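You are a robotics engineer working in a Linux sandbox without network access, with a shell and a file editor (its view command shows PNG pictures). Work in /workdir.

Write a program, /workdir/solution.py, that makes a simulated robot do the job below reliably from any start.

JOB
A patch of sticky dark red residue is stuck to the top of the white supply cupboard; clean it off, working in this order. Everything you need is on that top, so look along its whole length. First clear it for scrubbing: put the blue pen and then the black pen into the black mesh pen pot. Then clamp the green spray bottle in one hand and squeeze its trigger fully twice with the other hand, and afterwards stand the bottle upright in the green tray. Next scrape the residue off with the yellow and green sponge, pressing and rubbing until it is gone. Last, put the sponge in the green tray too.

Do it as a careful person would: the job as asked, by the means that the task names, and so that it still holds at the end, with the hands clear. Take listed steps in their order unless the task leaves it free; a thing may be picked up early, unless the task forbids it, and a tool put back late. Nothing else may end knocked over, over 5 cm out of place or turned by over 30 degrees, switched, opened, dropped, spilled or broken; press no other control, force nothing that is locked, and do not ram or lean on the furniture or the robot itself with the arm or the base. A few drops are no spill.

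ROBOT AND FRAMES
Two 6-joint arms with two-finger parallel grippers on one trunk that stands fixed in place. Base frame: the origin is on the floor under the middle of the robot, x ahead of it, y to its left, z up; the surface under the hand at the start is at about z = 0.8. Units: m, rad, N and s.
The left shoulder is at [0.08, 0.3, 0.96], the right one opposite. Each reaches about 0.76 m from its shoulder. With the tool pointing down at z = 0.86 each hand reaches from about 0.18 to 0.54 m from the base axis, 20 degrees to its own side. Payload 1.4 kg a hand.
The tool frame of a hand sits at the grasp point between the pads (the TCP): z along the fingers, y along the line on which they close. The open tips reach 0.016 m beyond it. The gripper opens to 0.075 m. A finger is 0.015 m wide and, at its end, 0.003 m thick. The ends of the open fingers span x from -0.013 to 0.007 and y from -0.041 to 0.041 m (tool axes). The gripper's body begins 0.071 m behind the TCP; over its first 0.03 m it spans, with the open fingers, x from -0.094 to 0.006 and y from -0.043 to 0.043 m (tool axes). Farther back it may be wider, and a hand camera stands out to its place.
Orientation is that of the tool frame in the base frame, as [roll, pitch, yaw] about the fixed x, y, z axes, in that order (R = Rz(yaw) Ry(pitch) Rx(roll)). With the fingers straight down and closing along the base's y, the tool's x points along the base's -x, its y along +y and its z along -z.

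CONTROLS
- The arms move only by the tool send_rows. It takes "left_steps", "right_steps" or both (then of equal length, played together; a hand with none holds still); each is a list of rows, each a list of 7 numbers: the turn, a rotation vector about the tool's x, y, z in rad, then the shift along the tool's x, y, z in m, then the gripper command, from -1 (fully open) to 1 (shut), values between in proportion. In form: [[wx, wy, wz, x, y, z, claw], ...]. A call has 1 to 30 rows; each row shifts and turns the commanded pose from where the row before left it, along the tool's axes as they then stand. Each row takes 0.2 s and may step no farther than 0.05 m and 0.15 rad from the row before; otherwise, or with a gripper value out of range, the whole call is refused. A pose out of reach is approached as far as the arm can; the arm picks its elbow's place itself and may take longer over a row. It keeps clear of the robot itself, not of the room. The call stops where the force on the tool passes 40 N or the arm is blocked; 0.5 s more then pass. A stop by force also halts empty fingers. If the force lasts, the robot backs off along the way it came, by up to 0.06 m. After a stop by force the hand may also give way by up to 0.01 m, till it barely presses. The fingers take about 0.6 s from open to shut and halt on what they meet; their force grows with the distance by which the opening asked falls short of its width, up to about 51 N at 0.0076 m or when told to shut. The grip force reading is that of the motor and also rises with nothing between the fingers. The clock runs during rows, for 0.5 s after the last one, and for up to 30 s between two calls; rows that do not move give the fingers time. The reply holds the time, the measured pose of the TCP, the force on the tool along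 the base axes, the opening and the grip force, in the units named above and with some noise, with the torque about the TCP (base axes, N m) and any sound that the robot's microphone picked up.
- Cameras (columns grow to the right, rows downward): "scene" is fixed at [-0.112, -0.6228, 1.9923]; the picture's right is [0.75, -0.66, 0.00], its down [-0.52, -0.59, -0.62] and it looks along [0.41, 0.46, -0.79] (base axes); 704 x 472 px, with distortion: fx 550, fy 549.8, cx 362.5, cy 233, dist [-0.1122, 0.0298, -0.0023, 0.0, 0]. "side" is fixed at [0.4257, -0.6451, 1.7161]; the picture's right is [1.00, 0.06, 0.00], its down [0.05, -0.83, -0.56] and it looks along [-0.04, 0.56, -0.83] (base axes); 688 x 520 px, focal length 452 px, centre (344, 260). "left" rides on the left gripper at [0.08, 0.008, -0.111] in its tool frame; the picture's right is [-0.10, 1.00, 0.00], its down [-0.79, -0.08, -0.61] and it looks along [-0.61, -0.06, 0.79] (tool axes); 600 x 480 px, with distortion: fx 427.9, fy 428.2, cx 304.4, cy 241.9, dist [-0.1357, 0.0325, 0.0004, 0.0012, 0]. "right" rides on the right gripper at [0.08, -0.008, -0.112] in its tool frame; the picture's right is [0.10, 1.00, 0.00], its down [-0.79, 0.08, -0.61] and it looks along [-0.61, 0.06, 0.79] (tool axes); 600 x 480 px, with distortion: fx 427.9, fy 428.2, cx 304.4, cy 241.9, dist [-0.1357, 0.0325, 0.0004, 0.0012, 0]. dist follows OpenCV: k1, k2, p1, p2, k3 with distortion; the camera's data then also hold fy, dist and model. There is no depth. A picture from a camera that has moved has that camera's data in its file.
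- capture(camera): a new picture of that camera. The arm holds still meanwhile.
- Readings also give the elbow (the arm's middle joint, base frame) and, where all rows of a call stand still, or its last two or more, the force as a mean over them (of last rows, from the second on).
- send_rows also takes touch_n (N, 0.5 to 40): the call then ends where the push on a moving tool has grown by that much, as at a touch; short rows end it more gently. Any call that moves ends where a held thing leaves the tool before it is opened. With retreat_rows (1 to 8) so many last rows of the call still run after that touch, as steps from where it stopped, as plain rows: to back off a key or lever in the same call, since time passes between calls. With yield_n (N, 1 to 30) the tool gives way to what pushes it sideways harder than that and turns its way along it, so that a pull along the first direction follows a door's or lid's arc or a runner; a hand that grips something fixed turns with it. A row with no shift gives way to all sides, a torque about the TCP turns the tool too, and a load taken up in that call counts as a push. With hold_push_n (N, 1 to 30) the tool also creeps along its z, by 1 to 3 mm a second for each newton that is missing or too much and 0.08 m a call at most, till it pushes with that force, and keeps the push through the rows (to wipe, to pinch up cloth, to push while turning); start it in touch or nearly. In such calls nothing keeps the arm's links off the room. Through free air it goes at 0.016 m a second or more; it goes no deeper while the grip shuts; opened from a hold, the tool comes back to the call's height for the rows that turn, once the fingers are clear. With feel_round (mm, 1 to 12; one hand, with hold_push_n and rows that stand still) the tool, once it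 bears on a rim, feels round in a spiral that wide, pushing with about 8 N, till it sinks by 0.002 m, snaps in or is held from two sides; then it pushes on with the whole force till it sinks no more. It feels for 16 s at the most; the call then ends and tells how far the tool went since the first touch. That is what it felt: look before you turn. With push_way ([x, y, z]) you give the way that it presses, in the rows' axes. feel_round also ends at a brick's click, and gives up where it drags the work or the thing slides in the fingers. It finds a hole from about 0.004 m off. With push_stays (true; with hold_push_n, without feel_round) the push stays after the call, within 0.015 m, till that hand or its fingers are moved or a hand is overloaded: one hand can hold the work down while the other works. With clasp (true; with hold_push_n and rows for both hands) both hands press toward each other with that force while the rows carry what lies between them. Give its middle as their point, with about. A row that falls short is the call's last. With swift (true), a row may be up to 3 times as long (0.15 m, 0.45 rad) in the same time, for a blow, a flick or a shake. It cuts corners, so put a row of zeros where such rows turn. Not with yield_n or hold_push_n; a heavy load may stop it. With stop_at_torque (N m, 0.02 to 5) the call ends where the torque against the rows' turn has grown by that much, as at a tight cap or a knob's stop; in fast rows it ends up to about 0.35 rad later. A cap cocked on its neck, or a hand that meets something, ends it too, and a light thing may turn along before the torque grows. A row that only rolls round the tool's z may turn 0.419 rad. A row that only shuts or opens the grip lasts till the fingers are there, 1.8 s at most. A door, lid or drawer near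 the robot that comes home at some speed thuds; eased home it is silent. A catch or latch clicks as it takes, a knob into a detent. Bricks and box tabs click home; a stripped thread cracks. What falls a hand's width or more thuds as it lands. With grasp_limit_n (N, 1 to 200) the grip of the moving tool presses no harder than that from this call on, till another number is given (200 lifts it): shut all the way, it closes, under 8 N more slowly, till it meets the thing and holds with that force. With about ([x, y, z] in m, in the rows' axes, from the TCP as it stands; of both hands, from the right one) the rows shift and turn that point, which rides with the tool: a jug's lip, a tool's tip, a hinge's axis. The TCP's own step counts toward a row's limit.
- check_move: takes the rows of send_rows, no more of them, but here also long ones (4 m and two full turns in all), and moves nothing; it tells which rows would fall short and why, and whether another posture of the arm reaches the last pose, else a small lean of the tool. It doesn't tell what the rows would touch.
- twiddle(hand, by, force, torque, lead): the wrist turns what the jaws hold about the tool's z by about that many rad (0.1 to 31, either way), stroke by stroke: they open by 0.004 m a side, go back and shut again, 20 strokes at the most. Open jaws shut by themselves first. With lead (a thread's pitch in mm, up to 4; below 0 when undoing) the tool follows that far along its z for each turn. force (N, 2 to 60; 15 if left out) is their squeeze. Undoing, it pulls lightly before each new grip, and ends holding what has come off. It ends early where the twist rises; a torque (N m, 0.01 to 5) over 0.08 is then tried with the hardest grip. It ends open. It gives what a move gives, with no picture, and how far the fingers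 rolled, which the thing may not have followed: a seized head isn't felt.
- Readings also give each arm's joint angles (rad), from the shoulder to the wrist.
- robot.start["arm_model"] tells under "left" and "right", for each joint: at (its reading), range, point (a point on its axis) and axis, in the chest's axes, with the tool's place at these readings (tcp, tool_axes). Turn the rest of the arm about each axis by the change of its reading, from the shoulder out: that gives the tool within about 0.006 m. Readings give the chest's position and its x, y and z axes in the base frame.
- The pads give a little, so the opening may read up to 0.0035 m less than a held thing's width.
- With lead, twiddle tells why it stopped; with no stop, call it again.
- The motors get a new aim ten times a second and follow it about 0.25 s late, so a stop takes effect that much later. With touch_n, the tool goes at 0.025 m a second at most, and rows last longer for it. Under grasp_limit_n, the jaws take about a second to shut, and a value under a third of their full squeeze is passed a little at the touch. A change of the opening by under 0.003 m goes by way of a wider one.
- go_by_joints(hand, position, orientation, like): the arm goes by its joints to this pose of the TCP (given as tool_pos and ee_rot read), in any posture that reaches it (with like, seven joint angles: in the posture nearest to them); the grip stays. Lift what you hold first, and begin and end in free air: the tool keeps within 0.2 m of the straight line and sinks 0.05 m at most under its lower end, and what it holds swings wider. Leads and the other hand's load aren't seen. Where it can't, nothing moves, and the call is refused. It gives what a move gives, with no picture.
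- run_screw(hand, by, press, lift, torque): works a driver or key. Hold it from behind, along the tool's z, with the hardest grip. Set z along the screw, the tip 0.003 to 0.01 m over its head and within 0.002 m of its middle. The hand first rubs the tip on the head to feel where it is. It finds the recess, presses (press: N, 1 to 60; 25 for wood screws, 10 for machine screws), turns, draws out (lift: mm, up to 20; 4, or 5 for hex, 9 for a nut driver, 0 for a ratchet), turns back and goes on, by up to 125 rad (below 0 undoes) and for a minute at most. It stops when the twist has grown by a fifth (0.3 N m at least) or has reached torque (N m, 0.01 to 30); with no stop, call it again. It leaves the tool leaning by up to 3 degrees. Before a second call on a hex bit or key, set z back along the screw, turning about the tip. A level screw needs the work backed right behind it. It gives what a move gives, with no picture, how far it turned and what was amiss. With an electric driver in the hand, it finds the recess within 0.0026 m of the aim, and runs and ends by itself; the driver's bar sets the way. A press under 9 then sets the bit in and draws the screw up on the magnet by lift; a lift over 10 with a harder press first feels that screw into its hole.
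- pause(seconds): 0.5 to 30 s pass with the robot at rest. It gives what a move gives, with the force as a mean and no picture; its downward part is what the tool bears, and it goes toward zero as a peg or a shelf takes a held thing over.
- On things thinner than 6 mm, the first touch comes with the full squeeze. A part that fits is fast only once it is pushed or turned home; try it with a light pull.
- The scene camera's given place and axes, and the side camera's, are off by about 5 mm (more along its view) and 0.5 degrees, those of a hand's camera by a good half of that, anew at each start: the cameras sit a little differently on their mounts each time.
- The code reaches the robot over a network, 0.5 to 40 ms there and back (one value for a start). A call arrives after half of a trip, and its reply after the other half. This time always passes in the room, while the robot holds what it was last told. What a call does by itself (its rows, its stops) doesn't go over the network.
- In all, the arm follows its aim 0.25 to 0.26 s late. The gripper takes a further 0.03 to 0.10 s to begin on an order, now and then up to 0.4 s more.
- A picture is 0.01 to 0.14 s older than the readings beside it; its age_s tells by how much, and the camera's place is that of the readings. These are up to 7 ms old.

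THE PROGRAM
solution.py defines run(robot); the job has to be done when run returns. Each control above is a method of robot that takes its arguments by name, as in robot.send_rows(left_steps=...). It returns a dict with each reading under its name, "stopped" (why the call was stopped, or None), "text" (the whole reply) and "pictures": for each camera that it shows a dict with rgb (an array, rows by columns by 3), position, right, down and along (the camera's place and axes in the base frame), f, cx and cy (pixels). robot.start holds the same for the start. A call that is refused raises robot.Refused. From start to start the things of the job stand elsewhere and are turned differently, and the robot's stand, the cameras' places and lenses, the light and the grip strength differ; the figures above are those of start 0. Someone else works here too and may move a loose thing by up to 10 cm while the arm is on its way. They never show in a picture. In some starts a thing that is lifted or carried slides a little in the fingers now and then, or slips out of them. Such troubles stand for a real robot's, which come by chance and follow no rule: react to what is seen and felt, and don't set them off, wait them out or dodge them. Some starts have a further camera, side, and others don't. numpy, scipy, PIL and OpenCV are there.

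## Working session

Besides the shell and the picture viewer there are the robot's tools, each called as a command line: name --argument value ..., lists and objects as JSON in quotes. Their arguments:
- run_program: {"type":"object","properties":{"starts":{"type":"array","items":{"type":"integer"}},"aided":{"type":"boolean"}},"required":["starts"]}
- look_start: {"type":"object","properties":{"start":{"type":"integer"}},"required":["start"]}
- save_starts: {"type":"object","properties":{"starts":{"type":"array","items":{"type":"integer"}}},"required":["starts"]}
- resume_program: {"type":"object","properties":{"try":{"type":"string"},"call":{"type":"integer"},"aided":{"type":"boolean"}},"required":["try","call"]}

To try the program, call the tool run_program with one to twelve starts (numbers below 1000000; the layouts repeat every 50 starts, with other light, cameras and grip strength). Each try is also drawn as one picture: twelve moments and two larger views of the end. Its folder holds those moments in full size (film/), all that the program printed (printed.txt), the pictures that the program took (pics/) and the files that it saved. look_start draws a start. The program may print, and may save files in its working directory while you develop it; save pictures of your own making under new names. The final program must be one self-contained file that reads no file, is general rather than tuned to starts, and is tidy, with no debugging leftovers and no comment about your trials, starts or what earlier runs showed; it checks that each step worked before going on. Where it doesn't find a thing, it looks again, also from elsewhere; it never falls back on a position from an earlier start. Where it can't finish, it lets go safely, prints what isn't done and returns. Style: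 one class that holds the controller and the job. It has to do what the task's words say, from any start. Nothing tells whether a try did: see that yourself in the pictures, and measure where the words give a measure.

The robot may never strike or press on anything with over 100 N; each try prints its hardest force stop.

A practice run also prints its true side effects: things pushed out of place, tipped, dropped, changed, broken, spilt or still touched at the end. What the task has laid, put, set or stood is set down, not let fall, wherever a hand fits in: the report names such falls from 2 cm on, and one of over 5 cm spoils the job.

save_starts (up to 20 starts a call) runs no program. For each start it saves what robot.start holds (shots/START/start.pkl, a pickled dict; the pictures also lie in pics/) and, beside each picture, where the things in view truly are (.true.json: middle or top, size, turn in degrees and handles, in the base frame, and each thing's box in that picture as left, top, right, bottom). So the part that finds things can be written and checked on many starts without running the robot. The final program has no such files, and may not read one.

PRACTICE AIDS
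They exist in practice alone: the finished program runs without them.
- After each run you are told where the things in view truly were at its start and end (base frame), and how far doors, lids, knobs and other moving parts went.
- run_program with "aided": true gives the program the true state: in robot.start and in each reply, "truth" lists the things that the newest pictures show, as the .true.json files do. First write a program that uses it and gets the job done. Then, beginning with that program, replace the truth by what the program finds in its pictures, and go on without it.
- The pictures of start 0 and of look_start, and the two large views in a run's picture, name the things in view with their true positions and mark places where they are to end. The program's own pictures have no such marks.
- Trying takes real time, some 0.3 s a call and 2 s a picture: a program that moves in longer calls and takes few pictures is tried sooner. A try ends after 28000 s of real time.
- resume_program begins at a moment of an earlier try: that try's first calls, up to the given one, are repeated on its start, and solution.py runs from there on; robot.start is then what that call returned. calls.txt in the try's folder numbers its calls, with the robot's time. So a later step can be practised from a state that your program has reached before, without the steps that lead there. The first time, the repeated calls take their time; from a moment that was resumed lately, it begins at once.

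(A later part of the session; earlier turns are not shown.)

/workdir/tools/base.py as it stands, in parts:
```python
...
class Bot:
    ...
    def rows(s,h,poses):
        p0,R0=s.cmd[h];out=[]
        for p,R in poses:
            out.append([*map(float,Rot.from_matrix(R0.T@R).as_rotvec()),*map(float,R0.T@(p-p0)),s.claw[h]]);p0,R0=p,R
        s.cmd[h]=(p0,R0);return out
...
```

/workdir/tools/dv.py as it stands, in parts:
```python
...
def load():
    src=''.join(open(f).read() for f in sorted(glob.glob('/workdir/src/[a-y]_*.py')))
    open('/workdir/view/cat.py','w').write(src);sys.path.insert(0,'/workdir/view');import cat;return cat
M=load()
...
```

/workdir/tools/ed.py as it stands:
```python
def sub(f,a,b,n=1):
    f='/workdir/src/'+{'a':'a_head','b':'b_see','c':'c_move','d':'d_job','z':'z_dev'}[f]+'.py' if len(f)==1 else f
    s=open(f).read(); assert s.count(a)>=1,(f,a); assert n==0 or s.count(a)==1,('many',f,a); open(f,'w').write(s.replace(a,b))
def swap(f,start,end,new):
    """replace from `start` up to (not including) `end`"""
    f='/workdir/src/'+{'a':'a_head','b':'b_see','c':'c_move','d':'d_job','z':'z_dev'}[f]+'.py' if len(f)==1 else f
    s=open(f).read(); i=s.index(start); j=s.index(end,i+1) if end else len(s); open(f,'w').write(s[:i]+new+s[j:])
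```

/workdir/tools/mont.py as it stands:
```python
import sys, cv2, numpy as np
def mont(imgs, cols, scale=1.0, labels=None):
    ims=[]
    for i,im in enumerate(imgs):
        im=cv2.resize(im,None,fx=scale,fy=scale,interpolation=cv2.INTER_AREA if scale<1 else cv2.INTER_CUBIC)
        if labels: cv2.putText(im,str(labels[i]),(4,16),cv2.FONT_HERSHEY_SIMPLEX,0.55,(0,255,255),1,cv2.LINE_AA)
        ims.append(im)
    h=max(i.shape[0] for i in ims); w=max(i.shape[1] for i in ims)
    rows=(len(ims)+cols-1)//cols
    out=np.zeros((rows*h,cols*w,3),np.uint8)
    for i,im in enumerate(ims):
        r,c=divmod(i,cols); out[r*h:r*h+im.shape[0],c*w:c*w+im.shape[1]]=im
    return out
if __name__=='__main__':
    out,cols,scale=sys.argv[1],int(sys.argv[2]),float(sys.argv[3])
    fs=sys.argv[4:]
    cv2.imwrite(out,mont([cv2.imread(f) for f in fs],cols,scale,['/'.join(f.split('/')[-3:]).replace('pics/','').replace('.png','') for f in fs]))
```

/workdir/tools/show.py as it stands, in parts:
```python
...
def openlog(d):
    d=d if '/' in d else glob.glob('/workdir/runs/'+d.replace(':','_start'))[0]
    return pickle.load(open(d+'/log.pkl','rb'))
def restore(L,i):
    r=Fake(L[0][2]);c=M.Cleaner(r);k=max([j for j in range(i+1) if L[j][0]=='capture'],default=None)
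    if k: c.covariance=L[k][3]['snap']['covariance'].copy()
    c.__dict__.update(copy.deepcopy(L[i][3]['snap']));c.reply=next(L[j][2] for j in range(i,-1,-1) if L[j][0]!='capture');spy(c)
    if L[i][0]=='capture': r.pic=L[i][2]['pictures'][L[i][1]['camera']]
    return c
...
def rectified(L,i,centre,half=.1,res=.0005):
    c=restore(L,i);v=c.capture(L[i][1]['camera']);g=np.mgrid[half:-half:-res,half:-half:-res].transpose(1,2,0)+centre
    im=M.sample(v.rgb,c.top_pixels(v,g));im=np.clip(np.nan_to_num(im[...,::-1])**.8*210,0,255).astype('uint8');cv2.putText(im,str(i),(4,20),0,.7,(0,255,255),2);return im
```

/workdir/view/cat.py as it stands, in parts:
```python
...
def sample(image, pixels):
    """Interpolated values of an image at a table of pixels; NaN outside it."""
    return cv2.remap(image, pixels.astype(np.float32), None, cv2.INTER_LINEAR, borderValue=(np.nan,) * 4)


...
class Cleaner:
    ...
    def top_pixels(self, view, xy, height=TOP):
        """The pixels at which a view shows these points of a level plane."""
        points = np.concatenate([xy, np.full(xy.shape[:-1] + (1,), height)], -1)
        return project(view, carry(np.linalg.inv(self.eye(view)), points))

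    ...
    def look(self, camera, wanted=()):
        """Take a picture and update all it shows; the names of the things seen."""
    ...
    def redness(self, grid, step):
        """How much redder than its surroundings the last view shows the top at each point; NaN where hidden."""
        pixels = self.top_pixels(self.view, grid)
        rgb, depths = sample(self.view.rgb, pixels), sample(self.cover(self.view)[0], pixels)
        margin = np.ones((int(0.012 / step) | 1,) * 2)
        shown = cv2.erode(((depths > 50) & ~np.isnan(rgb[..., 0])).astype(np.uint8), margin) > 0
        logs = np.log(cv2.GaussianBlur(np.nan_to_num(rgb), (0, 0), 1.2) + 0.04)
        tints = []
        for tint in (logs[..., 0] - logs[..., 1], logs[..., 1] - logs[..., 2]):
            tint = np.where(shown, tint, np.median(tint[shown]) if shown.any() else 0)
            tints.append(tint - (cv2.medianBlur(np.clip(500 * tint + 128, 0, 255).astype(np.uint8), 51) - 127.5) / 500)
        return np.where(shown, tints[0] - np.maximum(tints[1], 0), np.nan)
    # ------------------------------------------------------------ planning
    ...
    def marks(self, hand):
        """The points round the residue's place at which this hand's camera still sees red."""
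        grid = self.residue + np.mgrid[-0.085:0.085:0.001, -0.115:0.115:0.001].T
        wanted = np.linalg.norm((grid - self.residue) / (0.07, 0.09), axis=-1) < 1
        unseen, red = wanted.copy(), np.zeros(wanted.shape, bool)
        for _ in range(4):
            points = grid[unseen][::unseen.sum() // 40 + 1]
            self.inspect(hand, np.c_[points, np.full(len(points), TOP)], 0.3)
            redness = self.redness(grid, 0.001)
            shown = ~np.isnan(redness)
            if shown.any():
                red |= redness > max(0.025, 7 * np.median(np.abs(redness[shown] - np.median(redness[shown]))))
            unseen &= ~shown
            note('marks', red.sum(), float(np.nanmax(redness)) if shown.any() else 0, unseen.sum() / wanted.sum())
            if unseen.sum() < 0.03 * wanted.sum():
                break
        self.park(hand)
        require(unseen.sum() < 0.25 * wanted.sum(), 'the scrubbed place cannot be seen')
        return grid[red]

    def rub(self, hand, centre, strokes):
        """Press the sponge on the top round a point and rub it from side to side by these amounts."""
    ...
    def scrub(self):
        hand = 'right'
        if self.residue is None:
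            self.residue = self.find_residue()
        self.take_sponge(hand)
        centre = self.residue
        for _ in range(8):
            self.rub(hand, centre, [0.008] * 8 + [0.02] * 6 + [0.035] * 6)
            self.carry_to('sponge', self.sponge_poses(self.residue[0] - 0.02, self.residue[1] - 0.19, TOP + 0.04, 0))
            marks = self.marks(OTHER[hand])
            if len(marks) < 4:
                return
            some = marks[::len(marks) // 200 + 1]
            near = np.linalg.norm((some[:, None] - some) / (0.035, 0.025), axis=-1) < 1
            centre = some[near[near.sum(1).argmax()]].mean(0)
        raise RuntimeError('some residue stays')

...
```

View /workdir/view/a.png

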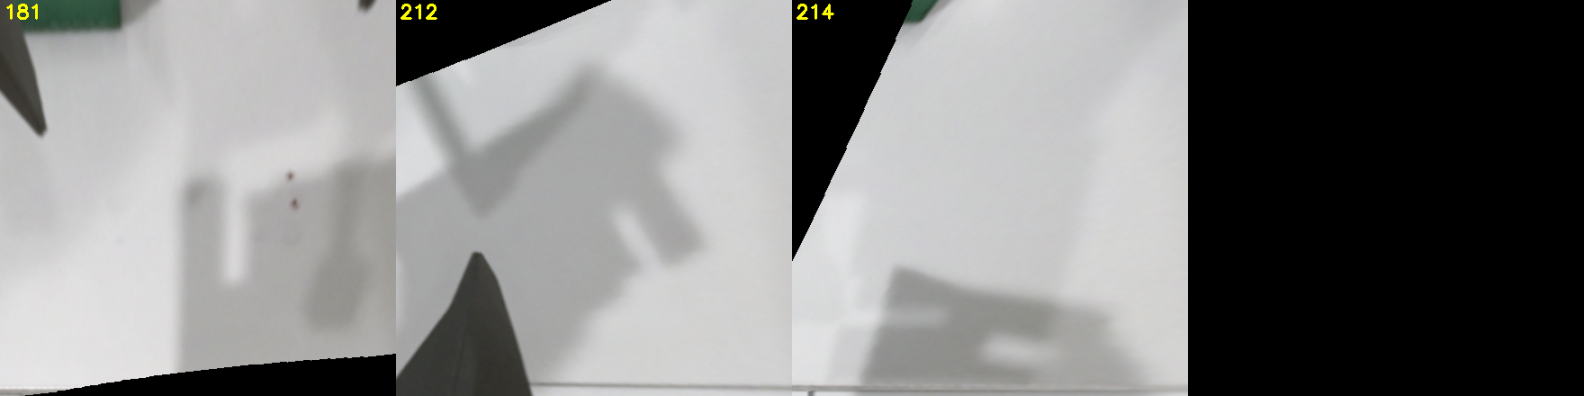

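```bash
cd /workdir && ls runs/032_start52/pics | tail -30 | tr '\n' ' '; python3 - <<'EOF'
import cv2,numpy as np,glob
a=cv2.imread('runs/032_start52/film.png')[800:900,270:400]
b=cv2.imread('runs/029_start52/film.png')[800:900,270:400]
f=cv2.imread('runs/032_start52/film/11_422s.png');print(f.shape)
h,w=f.shape[:2];c=f[int(h*.5):int(h*.75),int(w*.42):int(w*.635)]
ims=[cv2.resize(x,(520,400),interpolation=cv2.INTER_CUBIC) for x in (a,b,c)]
cv2.imwrite('view/a.png',np.hstack(ims))
EOF
```

```text
251_scene.json 251_scene.png 252_scene.json 252_scene.png 253_side.json 253_side.png 264_left.json 264_left.png 266_left.json 266_left.png 268_left.json 268_left.png 272_left.json 272_left.png 277_scene.json 277_scene.png 278_side.json 278_side.png 287_left.json 287_left.png 289_scene.json 289_scene.png 290_side.json 290_side.png (400, 640, 3)
```

View /workdir/view/a.png

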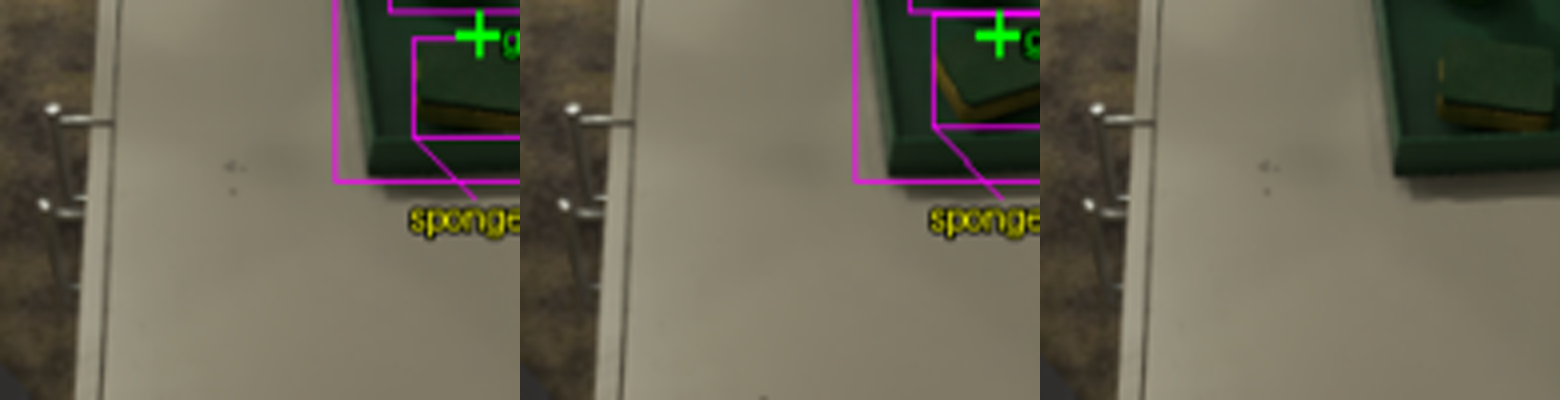

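```bash
cd /workdir && sed -n '205,222p' runs/029_start52/calls.txt; wc -l runs/029_start52/calls.txt; ls runs/029_start52/pics | grep png | tail -12 | tr '\n' ' '; echo; head -3 runs/032_start52/calls.txt; sed -n '212,220p' runs/032_start52/calls.txt; export OMP_NUM_THREADS=1; python3 tools/show.py 029:52 208 218 | cut -c1-120
```

```text
205 336.8 s send_rows
206 338.7 s send_rows
207 340.3 s send_rows
208 341.6 s send_rows
209 343.2 s send_rows
210 347.6 s send_rows
211 351.6 s send_rows
212 351.6 s capture
213 355.1 s send_rows
214 355.1 s capture
215 360.5 s send_rows
216 360.6 s capture
217 361.1 s capture
218 364.9 s send_rows
219 367.0 s send_rows
220 367.0 s capture
221 367.4 s capture
222 370.3 s send_rows
232 runs/029_start52/calls.txt
170_right.png 173_right.png 209_left.png 244_left.png 246_left.png 248_scene.png 249_side.png 252_scene.png 253_side.png 261_left.png 264_scene.png 265_side.png 
1 2.0 s send_rows
2 3.9 s send_rows
3 6.8 s send_rows
212 352.6 s capture
213 356.1 s send_rows
214 356.1 s capture
215 361.6 s send_rows
216 361.6 s capture
217 361.9 s capture
218 362.4 s capture
219 365.3 s send_rows
220 367.2 s send_rows
208 r 4 glide<back_off<rub<scrub<attempt<work t342 [ 0.479 -0.193  0.855] miss [-2  1 -5] op 0.0357 gf 7 F [ 0  1 -3] 
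209 r 5 travel<carry_to<scrub<attempt<work t343 [ 0.463 -0.294  0.861] miss [-2  0 -3] op 0.0357 gf 7 F [3 0 0] 
210 l 14 travel<inspect<marks<scrub<attempt<work t348 [0.414 0.493 1.041] miss [-1  0  1] op 0.0748 gf 0 F [-1  1  3] 
211 l 17 travel<inspect<marks<scrub<attempt<work t352 [ 0.496 -0.01   0.913] miss [1 1 3] op 0.0748 gf 0 F [-4  2  0] 
212 PIC left inspect<marks<scrub<attempt<work :: wip 8 -25 -1 UNSEEN
213 l 9 travel<inspect<marks<scrub<attempt<work t355 [ 0.392 -0.004  0.886] miss [-1  1 -3] op 0.0748 gf 0 F [ 5 -5 -1] 
214 PIC left inspect<marks<scrub<attempt<work :: wip 9 -21 -1 UNSEEN
215 l 23 travel<park<marks<scrub<attempt<work t360 [0.16  0.557 1.164] miss [1 2 0] op 0.0748 gf 0 F [ 1 -2 -4] 
216 PIC scene glance<check_tray<stow_sponge<attempt<work :: tra 5 -6 0 | bot 5 -5 0 | wip 5 -8 -1 | pot 6 -5 0 UNSEEN
217 PIC side glance<check_tray<stow_sponge<attempt<work :: tra 5 -6 0 | bot 5 -5 0 | wip 5 -8 -1 | pot 5 -5 0 UNSEEN
```

```bash
cd /workdir && ls runs/032_start52/pics | grep png | tr '\n' ' '; python3 - <<'EOF'
import cv2,numpy as np,os
ims=[cv2.imread(f) for f in ('runs/029_start52/pics/246_left.png','runs/032_start52/pics/246_left.png','runs/032_start52/pics/264_left.png') if os.path.exists(f)]
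cv2.imwrite('view/a.png',np.hstack(ims))
EOF
```

```text
251_scene.png 252_scene.png 253_side.png 264_left.png 266_left.png 268_left.png 272_left.png 277_scene.png 278_side.png 287_left.png 289_scene.png 290_side.png 
```

View /workdir/view/a.png

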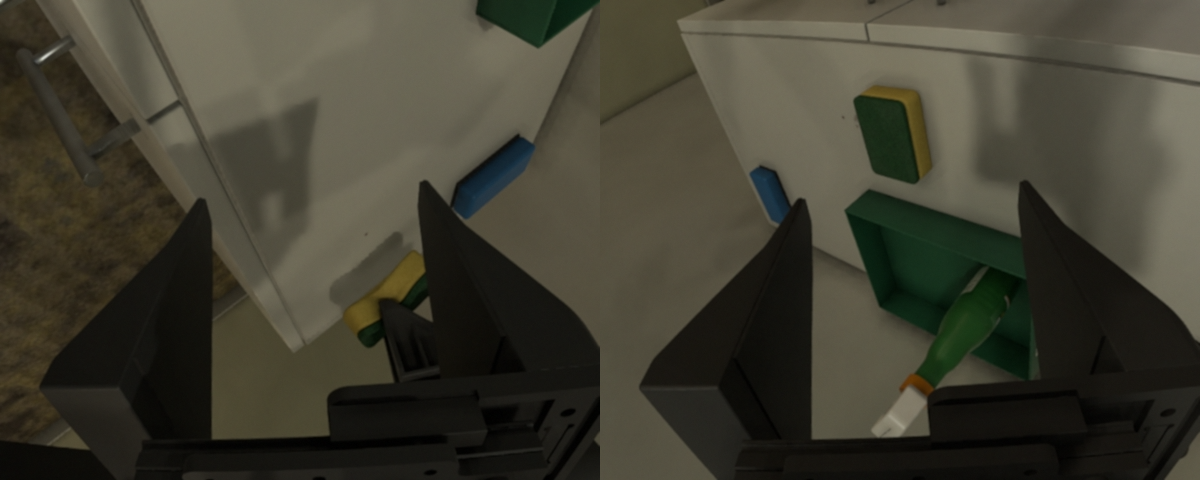

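```bash
cd /workdir && export OMP_NUM_THREADS=1 && cat > /tmp/t45.py <<'EOF'
import sys;sys.path.insert(0,'/workdir/tools')
from show import *
L=openlog(sys.argv[1]);res=L[-1][3]['snap']['residue'];ims=[]
for i,(n,kw,rep,note) in enumerate(L):
    if n=='capture' and kw['camera'] in M.SIDES and ('marks' in note['fn'] or 'take_sponge' in note['fn'] and 'find' in note['fn'] or 'get_ready' in note['fn'] and kw['camera']=='right'):
        ims.append(rectified(L,i,res-(0,.08),.18,.0006))
cv2.imwrite('view/a.png',mont(ims[:6],3,.9))
EOF
python3 /tmp/t45.py 029:52
```

```text
(no output)
```

View /workdir/view/a.png

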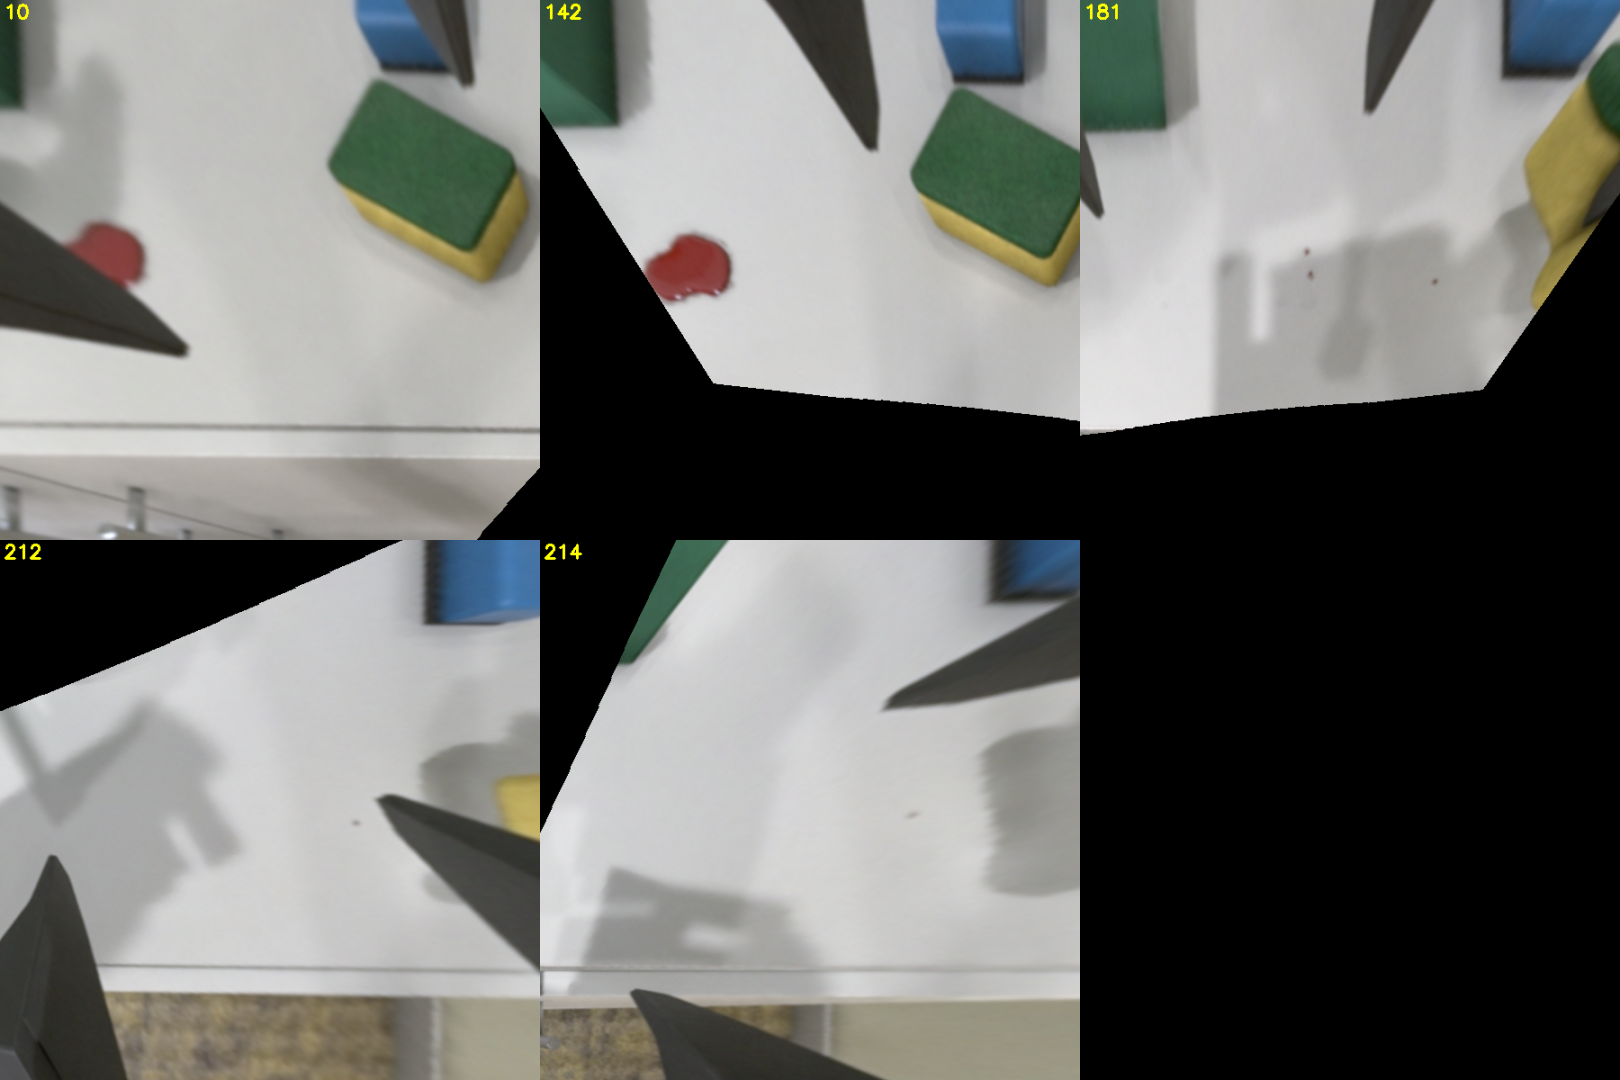

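```bash
cd /workdir && export OMP_NUM_THREADS=1 && cat > /tmp/t46.py <<'EOF'
import sys;sys.path.insert(0,'/workdir/tools')
from show import *
ims=[]
for d in sys.argv[1:]:
    L=openlog(d);res=L[-1][3]['snap']['residue']
    idx=[i for i,(n,kw,rep,note) in enumerate(L) if n=='capture' and 'marks' in note['fn']]
    im=rectified(L,idx[-1],res-(0,.05),.16,.0008);cv2.putText(im,d,(60,20),0,.6,(0,255,0),2)
    cv2.ellipse(im,(200-62,200),(112,87),0,0,360,(255,200,0),1);ims.append(im)
cv2.imwrite('view/a.png',mont(ims,4,1))
EOF
python3 /tmp/t46.py $(ls runs | grep -E '^(030)' | sed 's/_start/:/')
```

```text
(no output)
```

View /workdir/view/a.png

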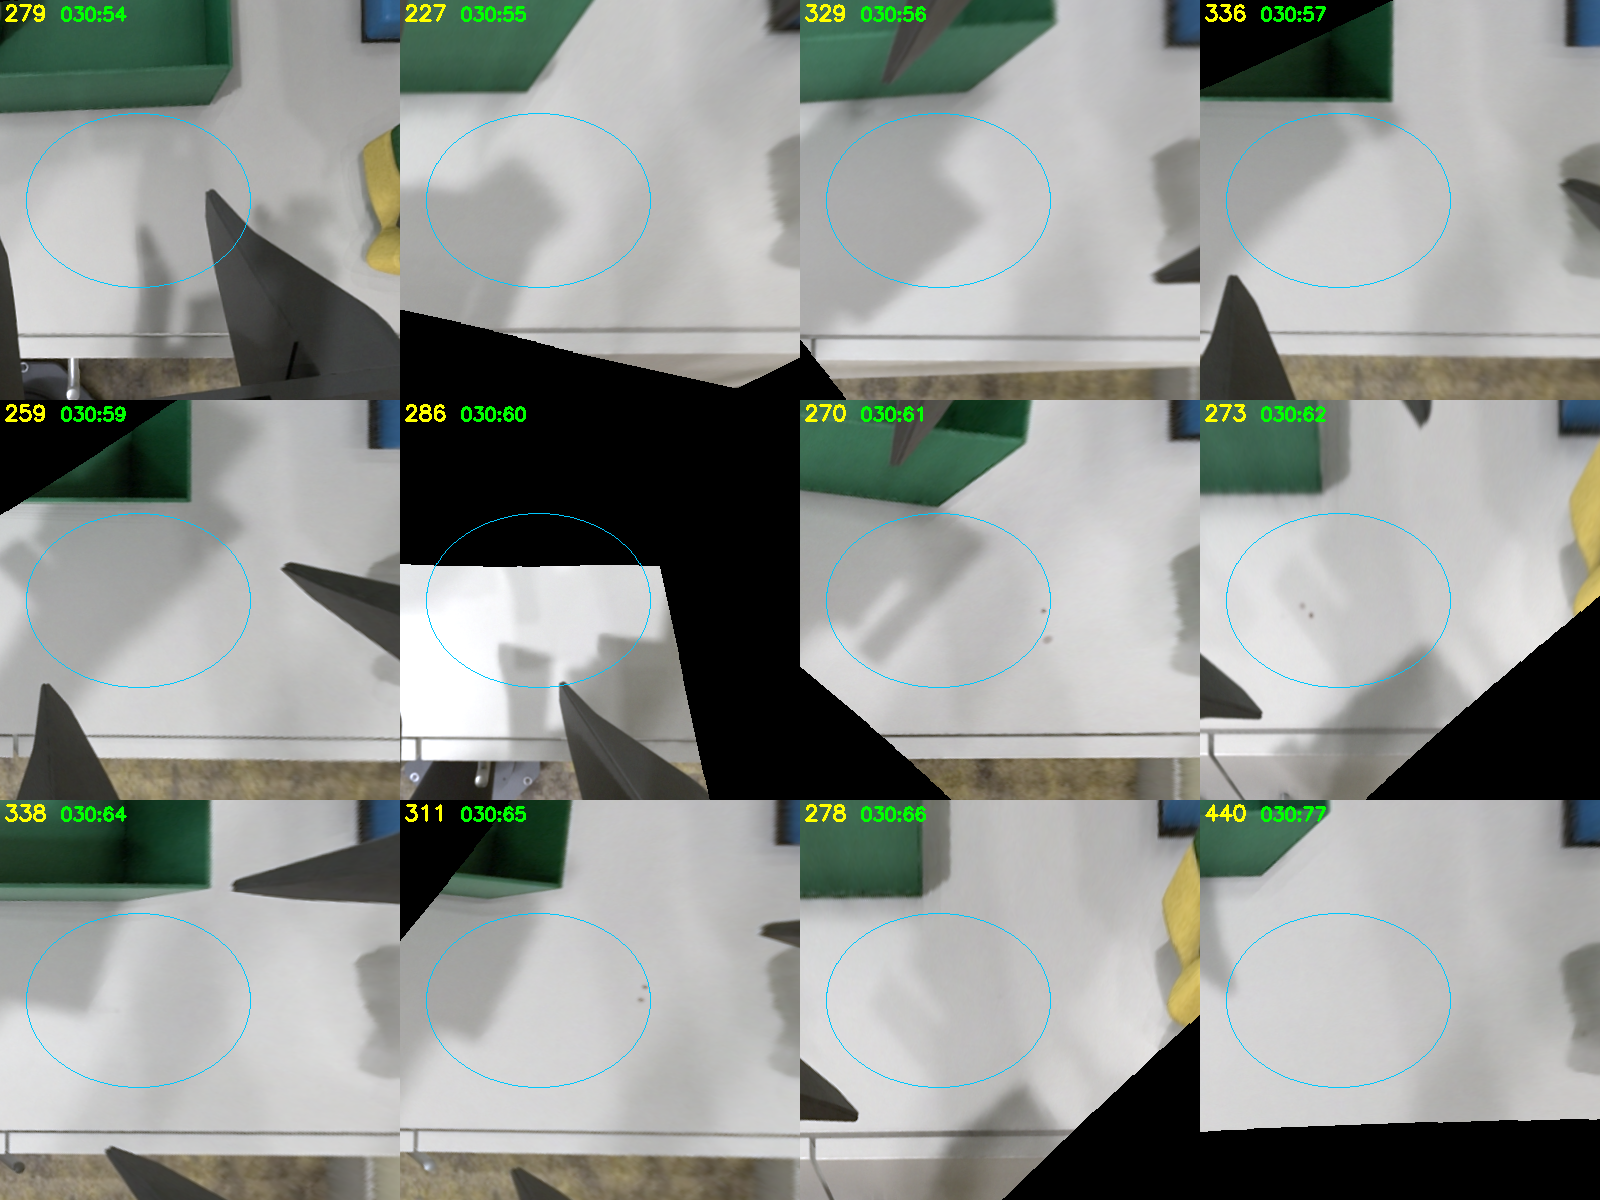

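```bash
cd /workdir && export OMP_NUM_THREADS=1 && grep marks runs/030_start{61,62,65,77}/notes.txt; cat > /tmp/t47.py <<'EOF'
import sys;sys.path.insert(0,'/workdir/tools')
from show import *
ims=[]
for d in sys.argv[1:]:
    L=openlog(d);res=L[-1][3]['snap']['residue']
    for i,(n,kw,rep,note) in enumerate(L):
        if n=='capture' and 'marks' in note['fn']:
            im=rectified(L,i,res-(0,.03),.12,.00075);cv2.putText(im,d,(60,20),0,.6,(0,255,0),2);ims.append(im)
cv2.imwrite('view/a.png',mont(ims,5,1))
EOF
python3 /tmp/t47.py 030:61 030:62 030:65 030:77
```

```text
runs/030_start61/notes.txt:204: marks 282 0.1732 0.05731
runs/030_start61/notes.txt:206: marks 459 0.09197 0.002732
runs/030_start61/notes.txt:239: marks 168 0.07674 0.008549
runs/030_start61/notes.txt:271: marks 0 0.02629 0.005969
runs/030_start62/notes.txt:209: marks 133 0.1482 0.02443
runs/030_start62/notes.txt:241: marks 19 0.06036 0.03424
runs/030_start62/notes.txt:243: marks 50 0.07095 0
runs/030_start62/notes.txt:274: marks 0 0.02159 0
runs/030_start65/notes.txt:248: marks 376 0.1587 0
runs/030_start65/notes.txt:278: marks 172 0.1212 0.1067
runs/030_start65/notes.txt:280: marks 196 0.07565 0
runs/030_start65/notes.txt:312: marks 0 0.01756 0
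runs/030_start77/notes.txt:244: marks 643 0.1282 0.03591
runs/030_start77/notes.txt:246: marks 768 0.1436 0
runs/030_start77/notes.txt:278: marks 243 0.1282 0.09686
runs/030_start77/notes.txt:280: marks 418 0.0896 0
runs/030_start77/notes.txt:312: marks 30 0.04281 0
runs/030_start77/notes.txt:342: marks 22 0.04605 0
runs/030_start77/notes.txt:373: marks 8 0.03615 0.03394
runs/030_start77/notes.txt:375: marks 8 0.01785 0
runs/030_start77/notes.txt:408: marks 28 0.122 0.08022
runs/030_start77/notes.txt:410: marks 37 0.09491 0
runs/030_start77/notes.txt:441: marks 0 0.01866 0
```

View /workdir/view/a.png

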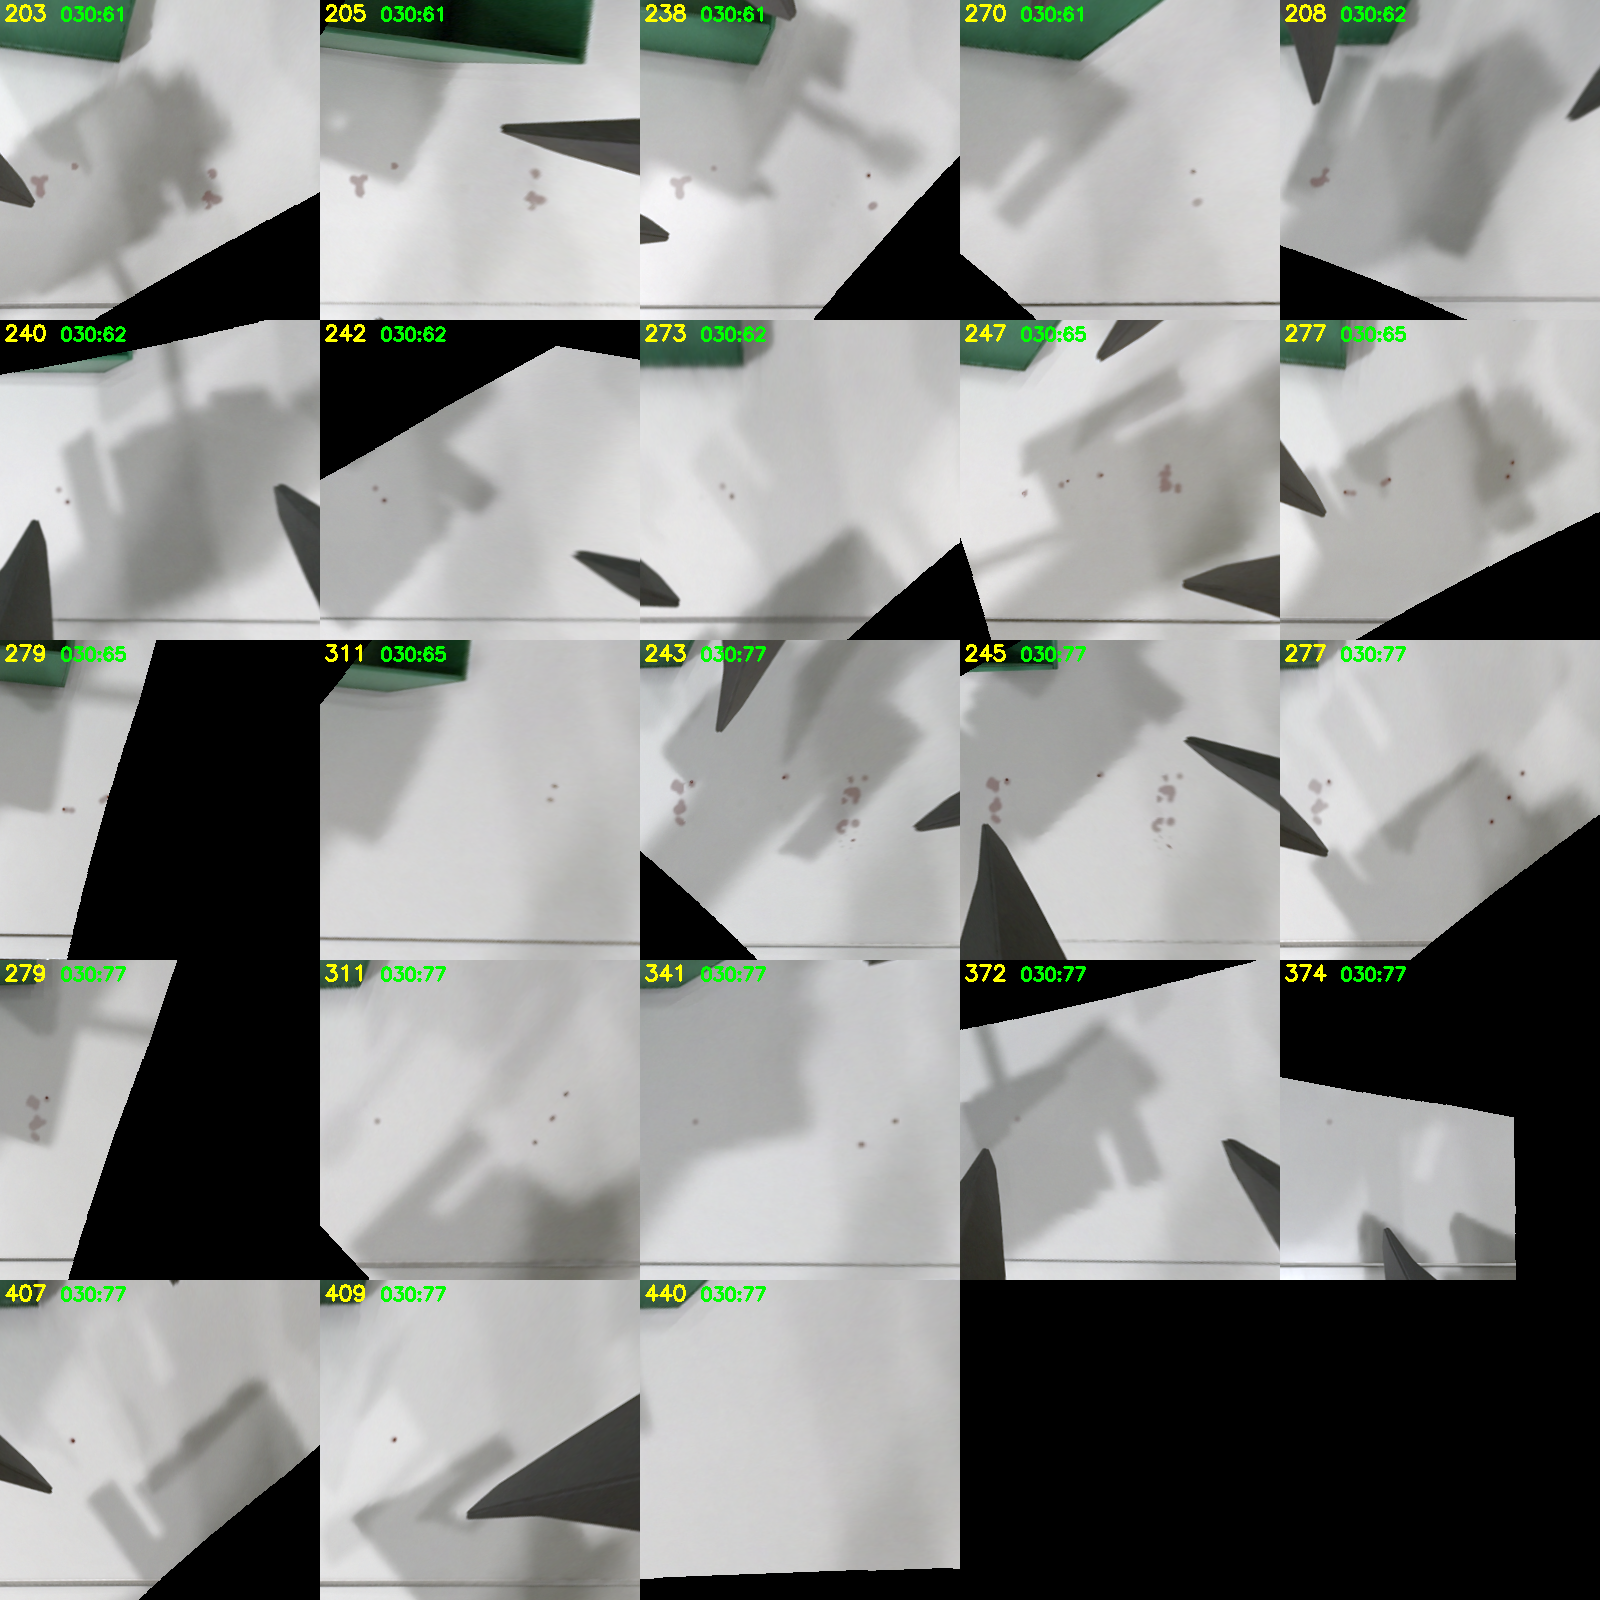

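```bash
cd /workdir && export OMP_NUM_THREADS=1 && cat > /tmp/t48.py <<'EOF'
import sys;sys.path.insert(0,'/workdir/tools')
from show import *
# cache the rectified check pictures
out=[]
for d in sys.argv[1:]:
    L=openlog(d)
    idx=[i for i,(n,kw,rep,note) in enumerate(L) if n=='capture' and 'marks' in note['fn']]
    for i in idx:
        c=restore(L,i);c.look(L[i][1]['camera']);grid=c.residue+np.mgrid[-.085:.085:.001,-.15:.15:.001].T
        rgb=M.sample(c.view.rgb,c.top_pixels(c.view,grid));out.append((d,i,i>=idx[-1]-4,rgb.astype('float16'),c.redness(grid,.001).astype('float32')))
    del L
pickle.dump(out,open('/tmp/marks.pkl','wb'));print(len(out))
EOF
timeout 570 python3 /tmp/t48.py $(ls runs | grep -E '^(019|021|029|030)' | sed 's/_start/:/')
```

```text
209
```

```bash
cd /workdir && export OMP_NUM_THREADS=1 && cat > /tmp/t49.py <<'EOF'
import sys;sys.path.insert(0,'/workdir/tools')
from dv import *
out=pickle.load(open('/tmp/marks.pkl','rb'));rows=[];ims=[]
for d,i,last,rgb,red in out:
    rgb=rgb.astype('float32');shown=~np.isnan(red)
    if shown.sum()<100: continue
    g=np.log(cv2.GaussianBlur(np.nan_to_num(rgb),(0,0),1.2)+.04)[...,1]
    dots=np.min([cv2.morphologyEx(g,cv2.MORPH_BLACKHAT,np.ones(k)) for k in ((1,11),(11,1))],0)
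    thr=max(.025,7*np.median(np.abs(red[shown]-np.median(red[shown]))))
    old=(red>thr);new=(red+.3*dots>thr+.008)
    rows.append((d,i,last,old.sum(),new.sum(),float(np.nanmax(np.where(shown,dots,np.nan))),thr))
    if last and (new.sum() or old.sum()):
        im=np.clip(np.nan_to_num(rgb[...,::-1])**.8*210,0,255).astype('uint8');im[~shown]//=2
        e=cv2.morphologyEx(cv2.dilate(new.astype('uint8'),np.ones((11,11))),cv2.MORPH_GRADIENT,np.ones((2,2)))>0;im[e]=(255,0,0)
        im=np.ascontiguousarray(im.transpose(1,0,2)[::-1,::-1]);cv2.putText(im,'%s %d %d/%d'%(d,i,old.sum(),new.sum()),(4,14),0,.5,(0,160,0),1);ims.append(im)
print(len(ims),sum(r[2] for r in rows));print(np.sort([r[5] for r in rows if r[2] and r[4]==0]))
cv2.imwrite('view/a.png',mont(ims[:30],5,1))
EOF
python3 /tmp/t49.py
```

```text
12 59
[0.012 0.012 0.014 0.014 0.014 0.015 0.015 0.016 0.018 0.018 0.018 0.018 0.019 0.02  0.02  0.02  0.02  0.022 0.022 0.026 0.029 0.03  0.031 0.031 0.031 0.034 0.034 0.034 0.035 0.038 0.039 0.044 0.044
 0.044 0.045 0.045 0.045 0.046 0.052 0.054 0.054 0.068 0.078 0.079 0.088 0.1   0.116]
```

View /workdir/view/a.png

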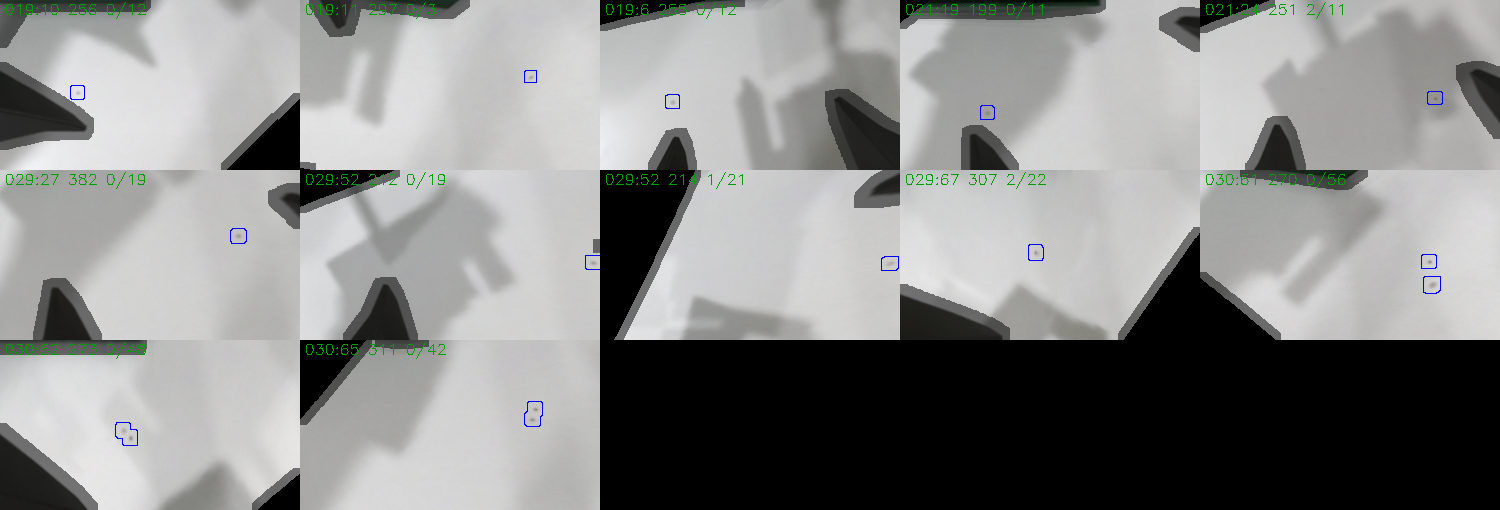

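```bash
cd /workdir && cat > /tmp/e7.py <<'EOF'
import sys;sys.path.insert(0,'/workdir/tools')
from ed import *
sub('b','''        """How much redder than its surroundings the last view shows the top at each point; NaN where hidden."""''',
'''        """How much the last view shows each point of the top as red or as a dark dot; NaN where hidden."""''')
sub('b','''        return np.where(shown, tints[0] - np.maximum(tints[1], 0), np.nan)''',
'''        dots = np.min([cv2.morphologyEx(logs[..., 1], cv2.MORPH_BLACKHAT, np.ones(bar))
                       for bar in ((1, 11), (11, 1))], 0)
        return np.where(shown, tints[0] - np.maximum(tints[1], 0) + 0.3 * dots, np.nan)''')
sub('d','-0.115:0.115:0.001','-0.15:0.15:0.001')
sub('d','max(0.025, 7 * np.median(','max(0.033, 9 * np.median(')
sub('d','''        for _ in range(8):
            self.rub(''','''        for specks in (4, 4, 4, 4, 4, 4, 30, 60):  # the square millimetres of marks that count as clean
            self.rub(''')
sub('d','if len(marks) < 4:','if len(marks) < specks:')
EOF
python3 /tmp/e7.py; export OMP_NUM_THREADS=1; cp /tmp/marks.pkl /tmp/marks_old.pkl; timeout 570 python3 /tmp/t48.py $(ls runs | grep -E '^(019|021|029|030)' | sed 's/_start/:/'); python3 - <<'EOF'
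import pickle,numpy as np
for d,i,last,rgb,red in pickle.load(open('/tmp/marks.pkl','rb')):
    s=~np.isnan(red)
    if last and s.any():
        t=max(.033,9*np.median(np.abs(red[s]-np.median(red[s]))));print('%s/%d t%.3f max%.3f n%d'%(d,i,t,np.nanmax(red),(red>t).sum()),end=' | ')
EOF
```

```text
209
019:10/256 t0.033 max0.051 n12 | 019:10/259 t0.033 max0.032 n0 | 019:11/297 t0.033 max0.040 n3 | 019:12/320 t0.033 max0.025 n0 | 019:13/163 t0.033 max0.019 n0 | 019:14/219 t0.033 max0.016 n0 | 019:15/300 t0.034 max0.018 n0 | 019:15/302 t0.033 max0.016 n0 | 019:15/304 t0.033 max0.024 n0 | 019:16/293 t0.037 max0.020 n0 | 019:17/290 t0.033 max0.018 n0 | 019:17/292 t0.033 max0.015 n0 | 019:4/257 t0.033 max0.017 n0 | 019:5/226 t0.033 max0.016 n0 | 019:6/255 t0.033 max0.057 n12 | 019:9/192 t0.033 max0.018 n0 | 019:9/194 t0.033 max0.014 n0 | 021:18/295 t0.033 max0.014 n0 | 021:18/297 t0.035 max0.023 n0 | 021:19/199 t0.033 max0.053 n11 | 021:20/296 t0.033 max0.026 n0 | 021:22/223 t0.033 max0.017 n0 | 021:22/225 t0.033 max0.015 n0 | 021:23/282 t0.033 max0.015 n0 | 021:24/251 t0.033 max0.063 n11 | 021:25/225 t0.033 max0.016 n0 | 021:25/228 t0.033 max0.015 n0 | 021:26/321 t0.033 max0.014 n0 | 021:27/305 t0.033 max0.031 n0 | 021:28/223 t0.033 max0.019 n0 | 021:29/229 t0.034 max0.020 n0 | 029:18/321 t0.033 max0.014 n0 | 029:21/260 t0.033 max0.018 n0 | 029:27/382 t0.033 max0.054 n19 | 029:50/255 t0.033 max0.015 n0 | 029:51/250 t0.033 max0.016 n0 | 029:52/212 t0.033 max0.067 n19 | 029:52/214 t0.033 max0.059 n21 | 029:53/358 t0.033 max0.017 n0 | 029:57/348 t0.033 max0.017 n0 | 029:58/302 t0.033 max0.019 n0 | 029:63/260 t0.033 max0.016 n0 | 029:67/307 t0.033 max0.079 n22 | 029:71/288 t0.033 max0.018 n0 | 030:54/277 t0.033 max0.016 n0 | 030:54/279 t0.033 max0.014 n0 | 030:55/225 t0.033 max0.015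 n0 | 030:55/227 t0.033 max0.017 n0 | 030:56/329 t0.033 max0.013 n0 | 030:57/336 t0.033 max0.018 n0 | 030:59/259 t0.033 max0.015 n0 | 030:60/284 t0.033 max0.019 n0 | 030:60/286 t0.033 max0.015 n0 | 030:61/270 t0.035 max0.083 n56 | 030:62/273 t0.033 max0.092 n48 | 030:64/338 t0.033 max0.015 n0 | 030:65/311 t0.033 max0.071 n42 | 030:66/278 t0.033 max0.019 n0 | 030:77/440 t0.033 max0.020 n0 | 
```

```bash
cd /workdir && cat > /tmp/e8.py <<'EOF'
import sys;sys.path.insert(0,'/workdir/tools')
from ed import *
sub('d','''        for specks in (4, 4, 4, 4, 4, 4, 30, 60):  # the square millimetres of marks that count as clean
''','''        for rounds in range(8):
''')
sub('d','if len(marks) < specks:','if len(marks) < (4 if rounds + 3 * self.failures < 6 else 60):  # in the end a drop or two may stay')
EOF
python3 /tmp/e8.py; wc -l /tmp/k2.txt
```

```text
73 /tmp/k2.txt
```

```bash
cat /tmp/bash_jobs.1000/2b8b2ce94e88/stdout
```

```text
4/11 b(0.43 -0.10 -10) no free way for the left arm; all done| spo 0.16 | pg1.4 pg0.1 bg0.4 bs0.0 ss1.4 | rows 1547 cpu 32
4/12 b(0.44 0.02 -26) no free way for the left arm x2; all done| spo 0.34 | pg0.2 pg0.2 bg0.4 bs0.0 ss1.6 | rows 1455 cpu 31
0/13 b(0.36 -0.11 179) no free way for the right arm; all done| moved blue pen, spo 0.00 | pg0.2 pg1.6 bginf tb1.9 bginf tb2.4 bg0.4 bs0.0 ss0.6 | rows 1726 cpu 35
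21/13 b(0.43 -0.00 35) all done| moved tray, bla 0.00, spo 0.29 | pg1.4 pginf sp2.1 pg0.2 bg0.9 bs0.0 ss2.3 | rows 1553 cpu 37 !travel<inspect<survey:tuft -0.002
23/13 b(0.50 0.07 24) no free way for the left arm; the pot is out of reach x2; all done| moved black pen, blu 0.00, blu 0.00, spo 0.41 | pg5.3 sp2.1 pg5.8 sp1.3 pg0.1 pg1.0 bg0.4 bs0.0 ss3.2 | rows 1734 cpu 48
19/14 b(0.32 -0.02 -126) no free way for the right arm; all done| moved bottle, spo 0.07 | pg0.3 pg2.7 bginf tb2.4 bg0.4 bs0.0 ss0.6 | rows 1628 cpu 45
120 /tmp/k2.txt
```

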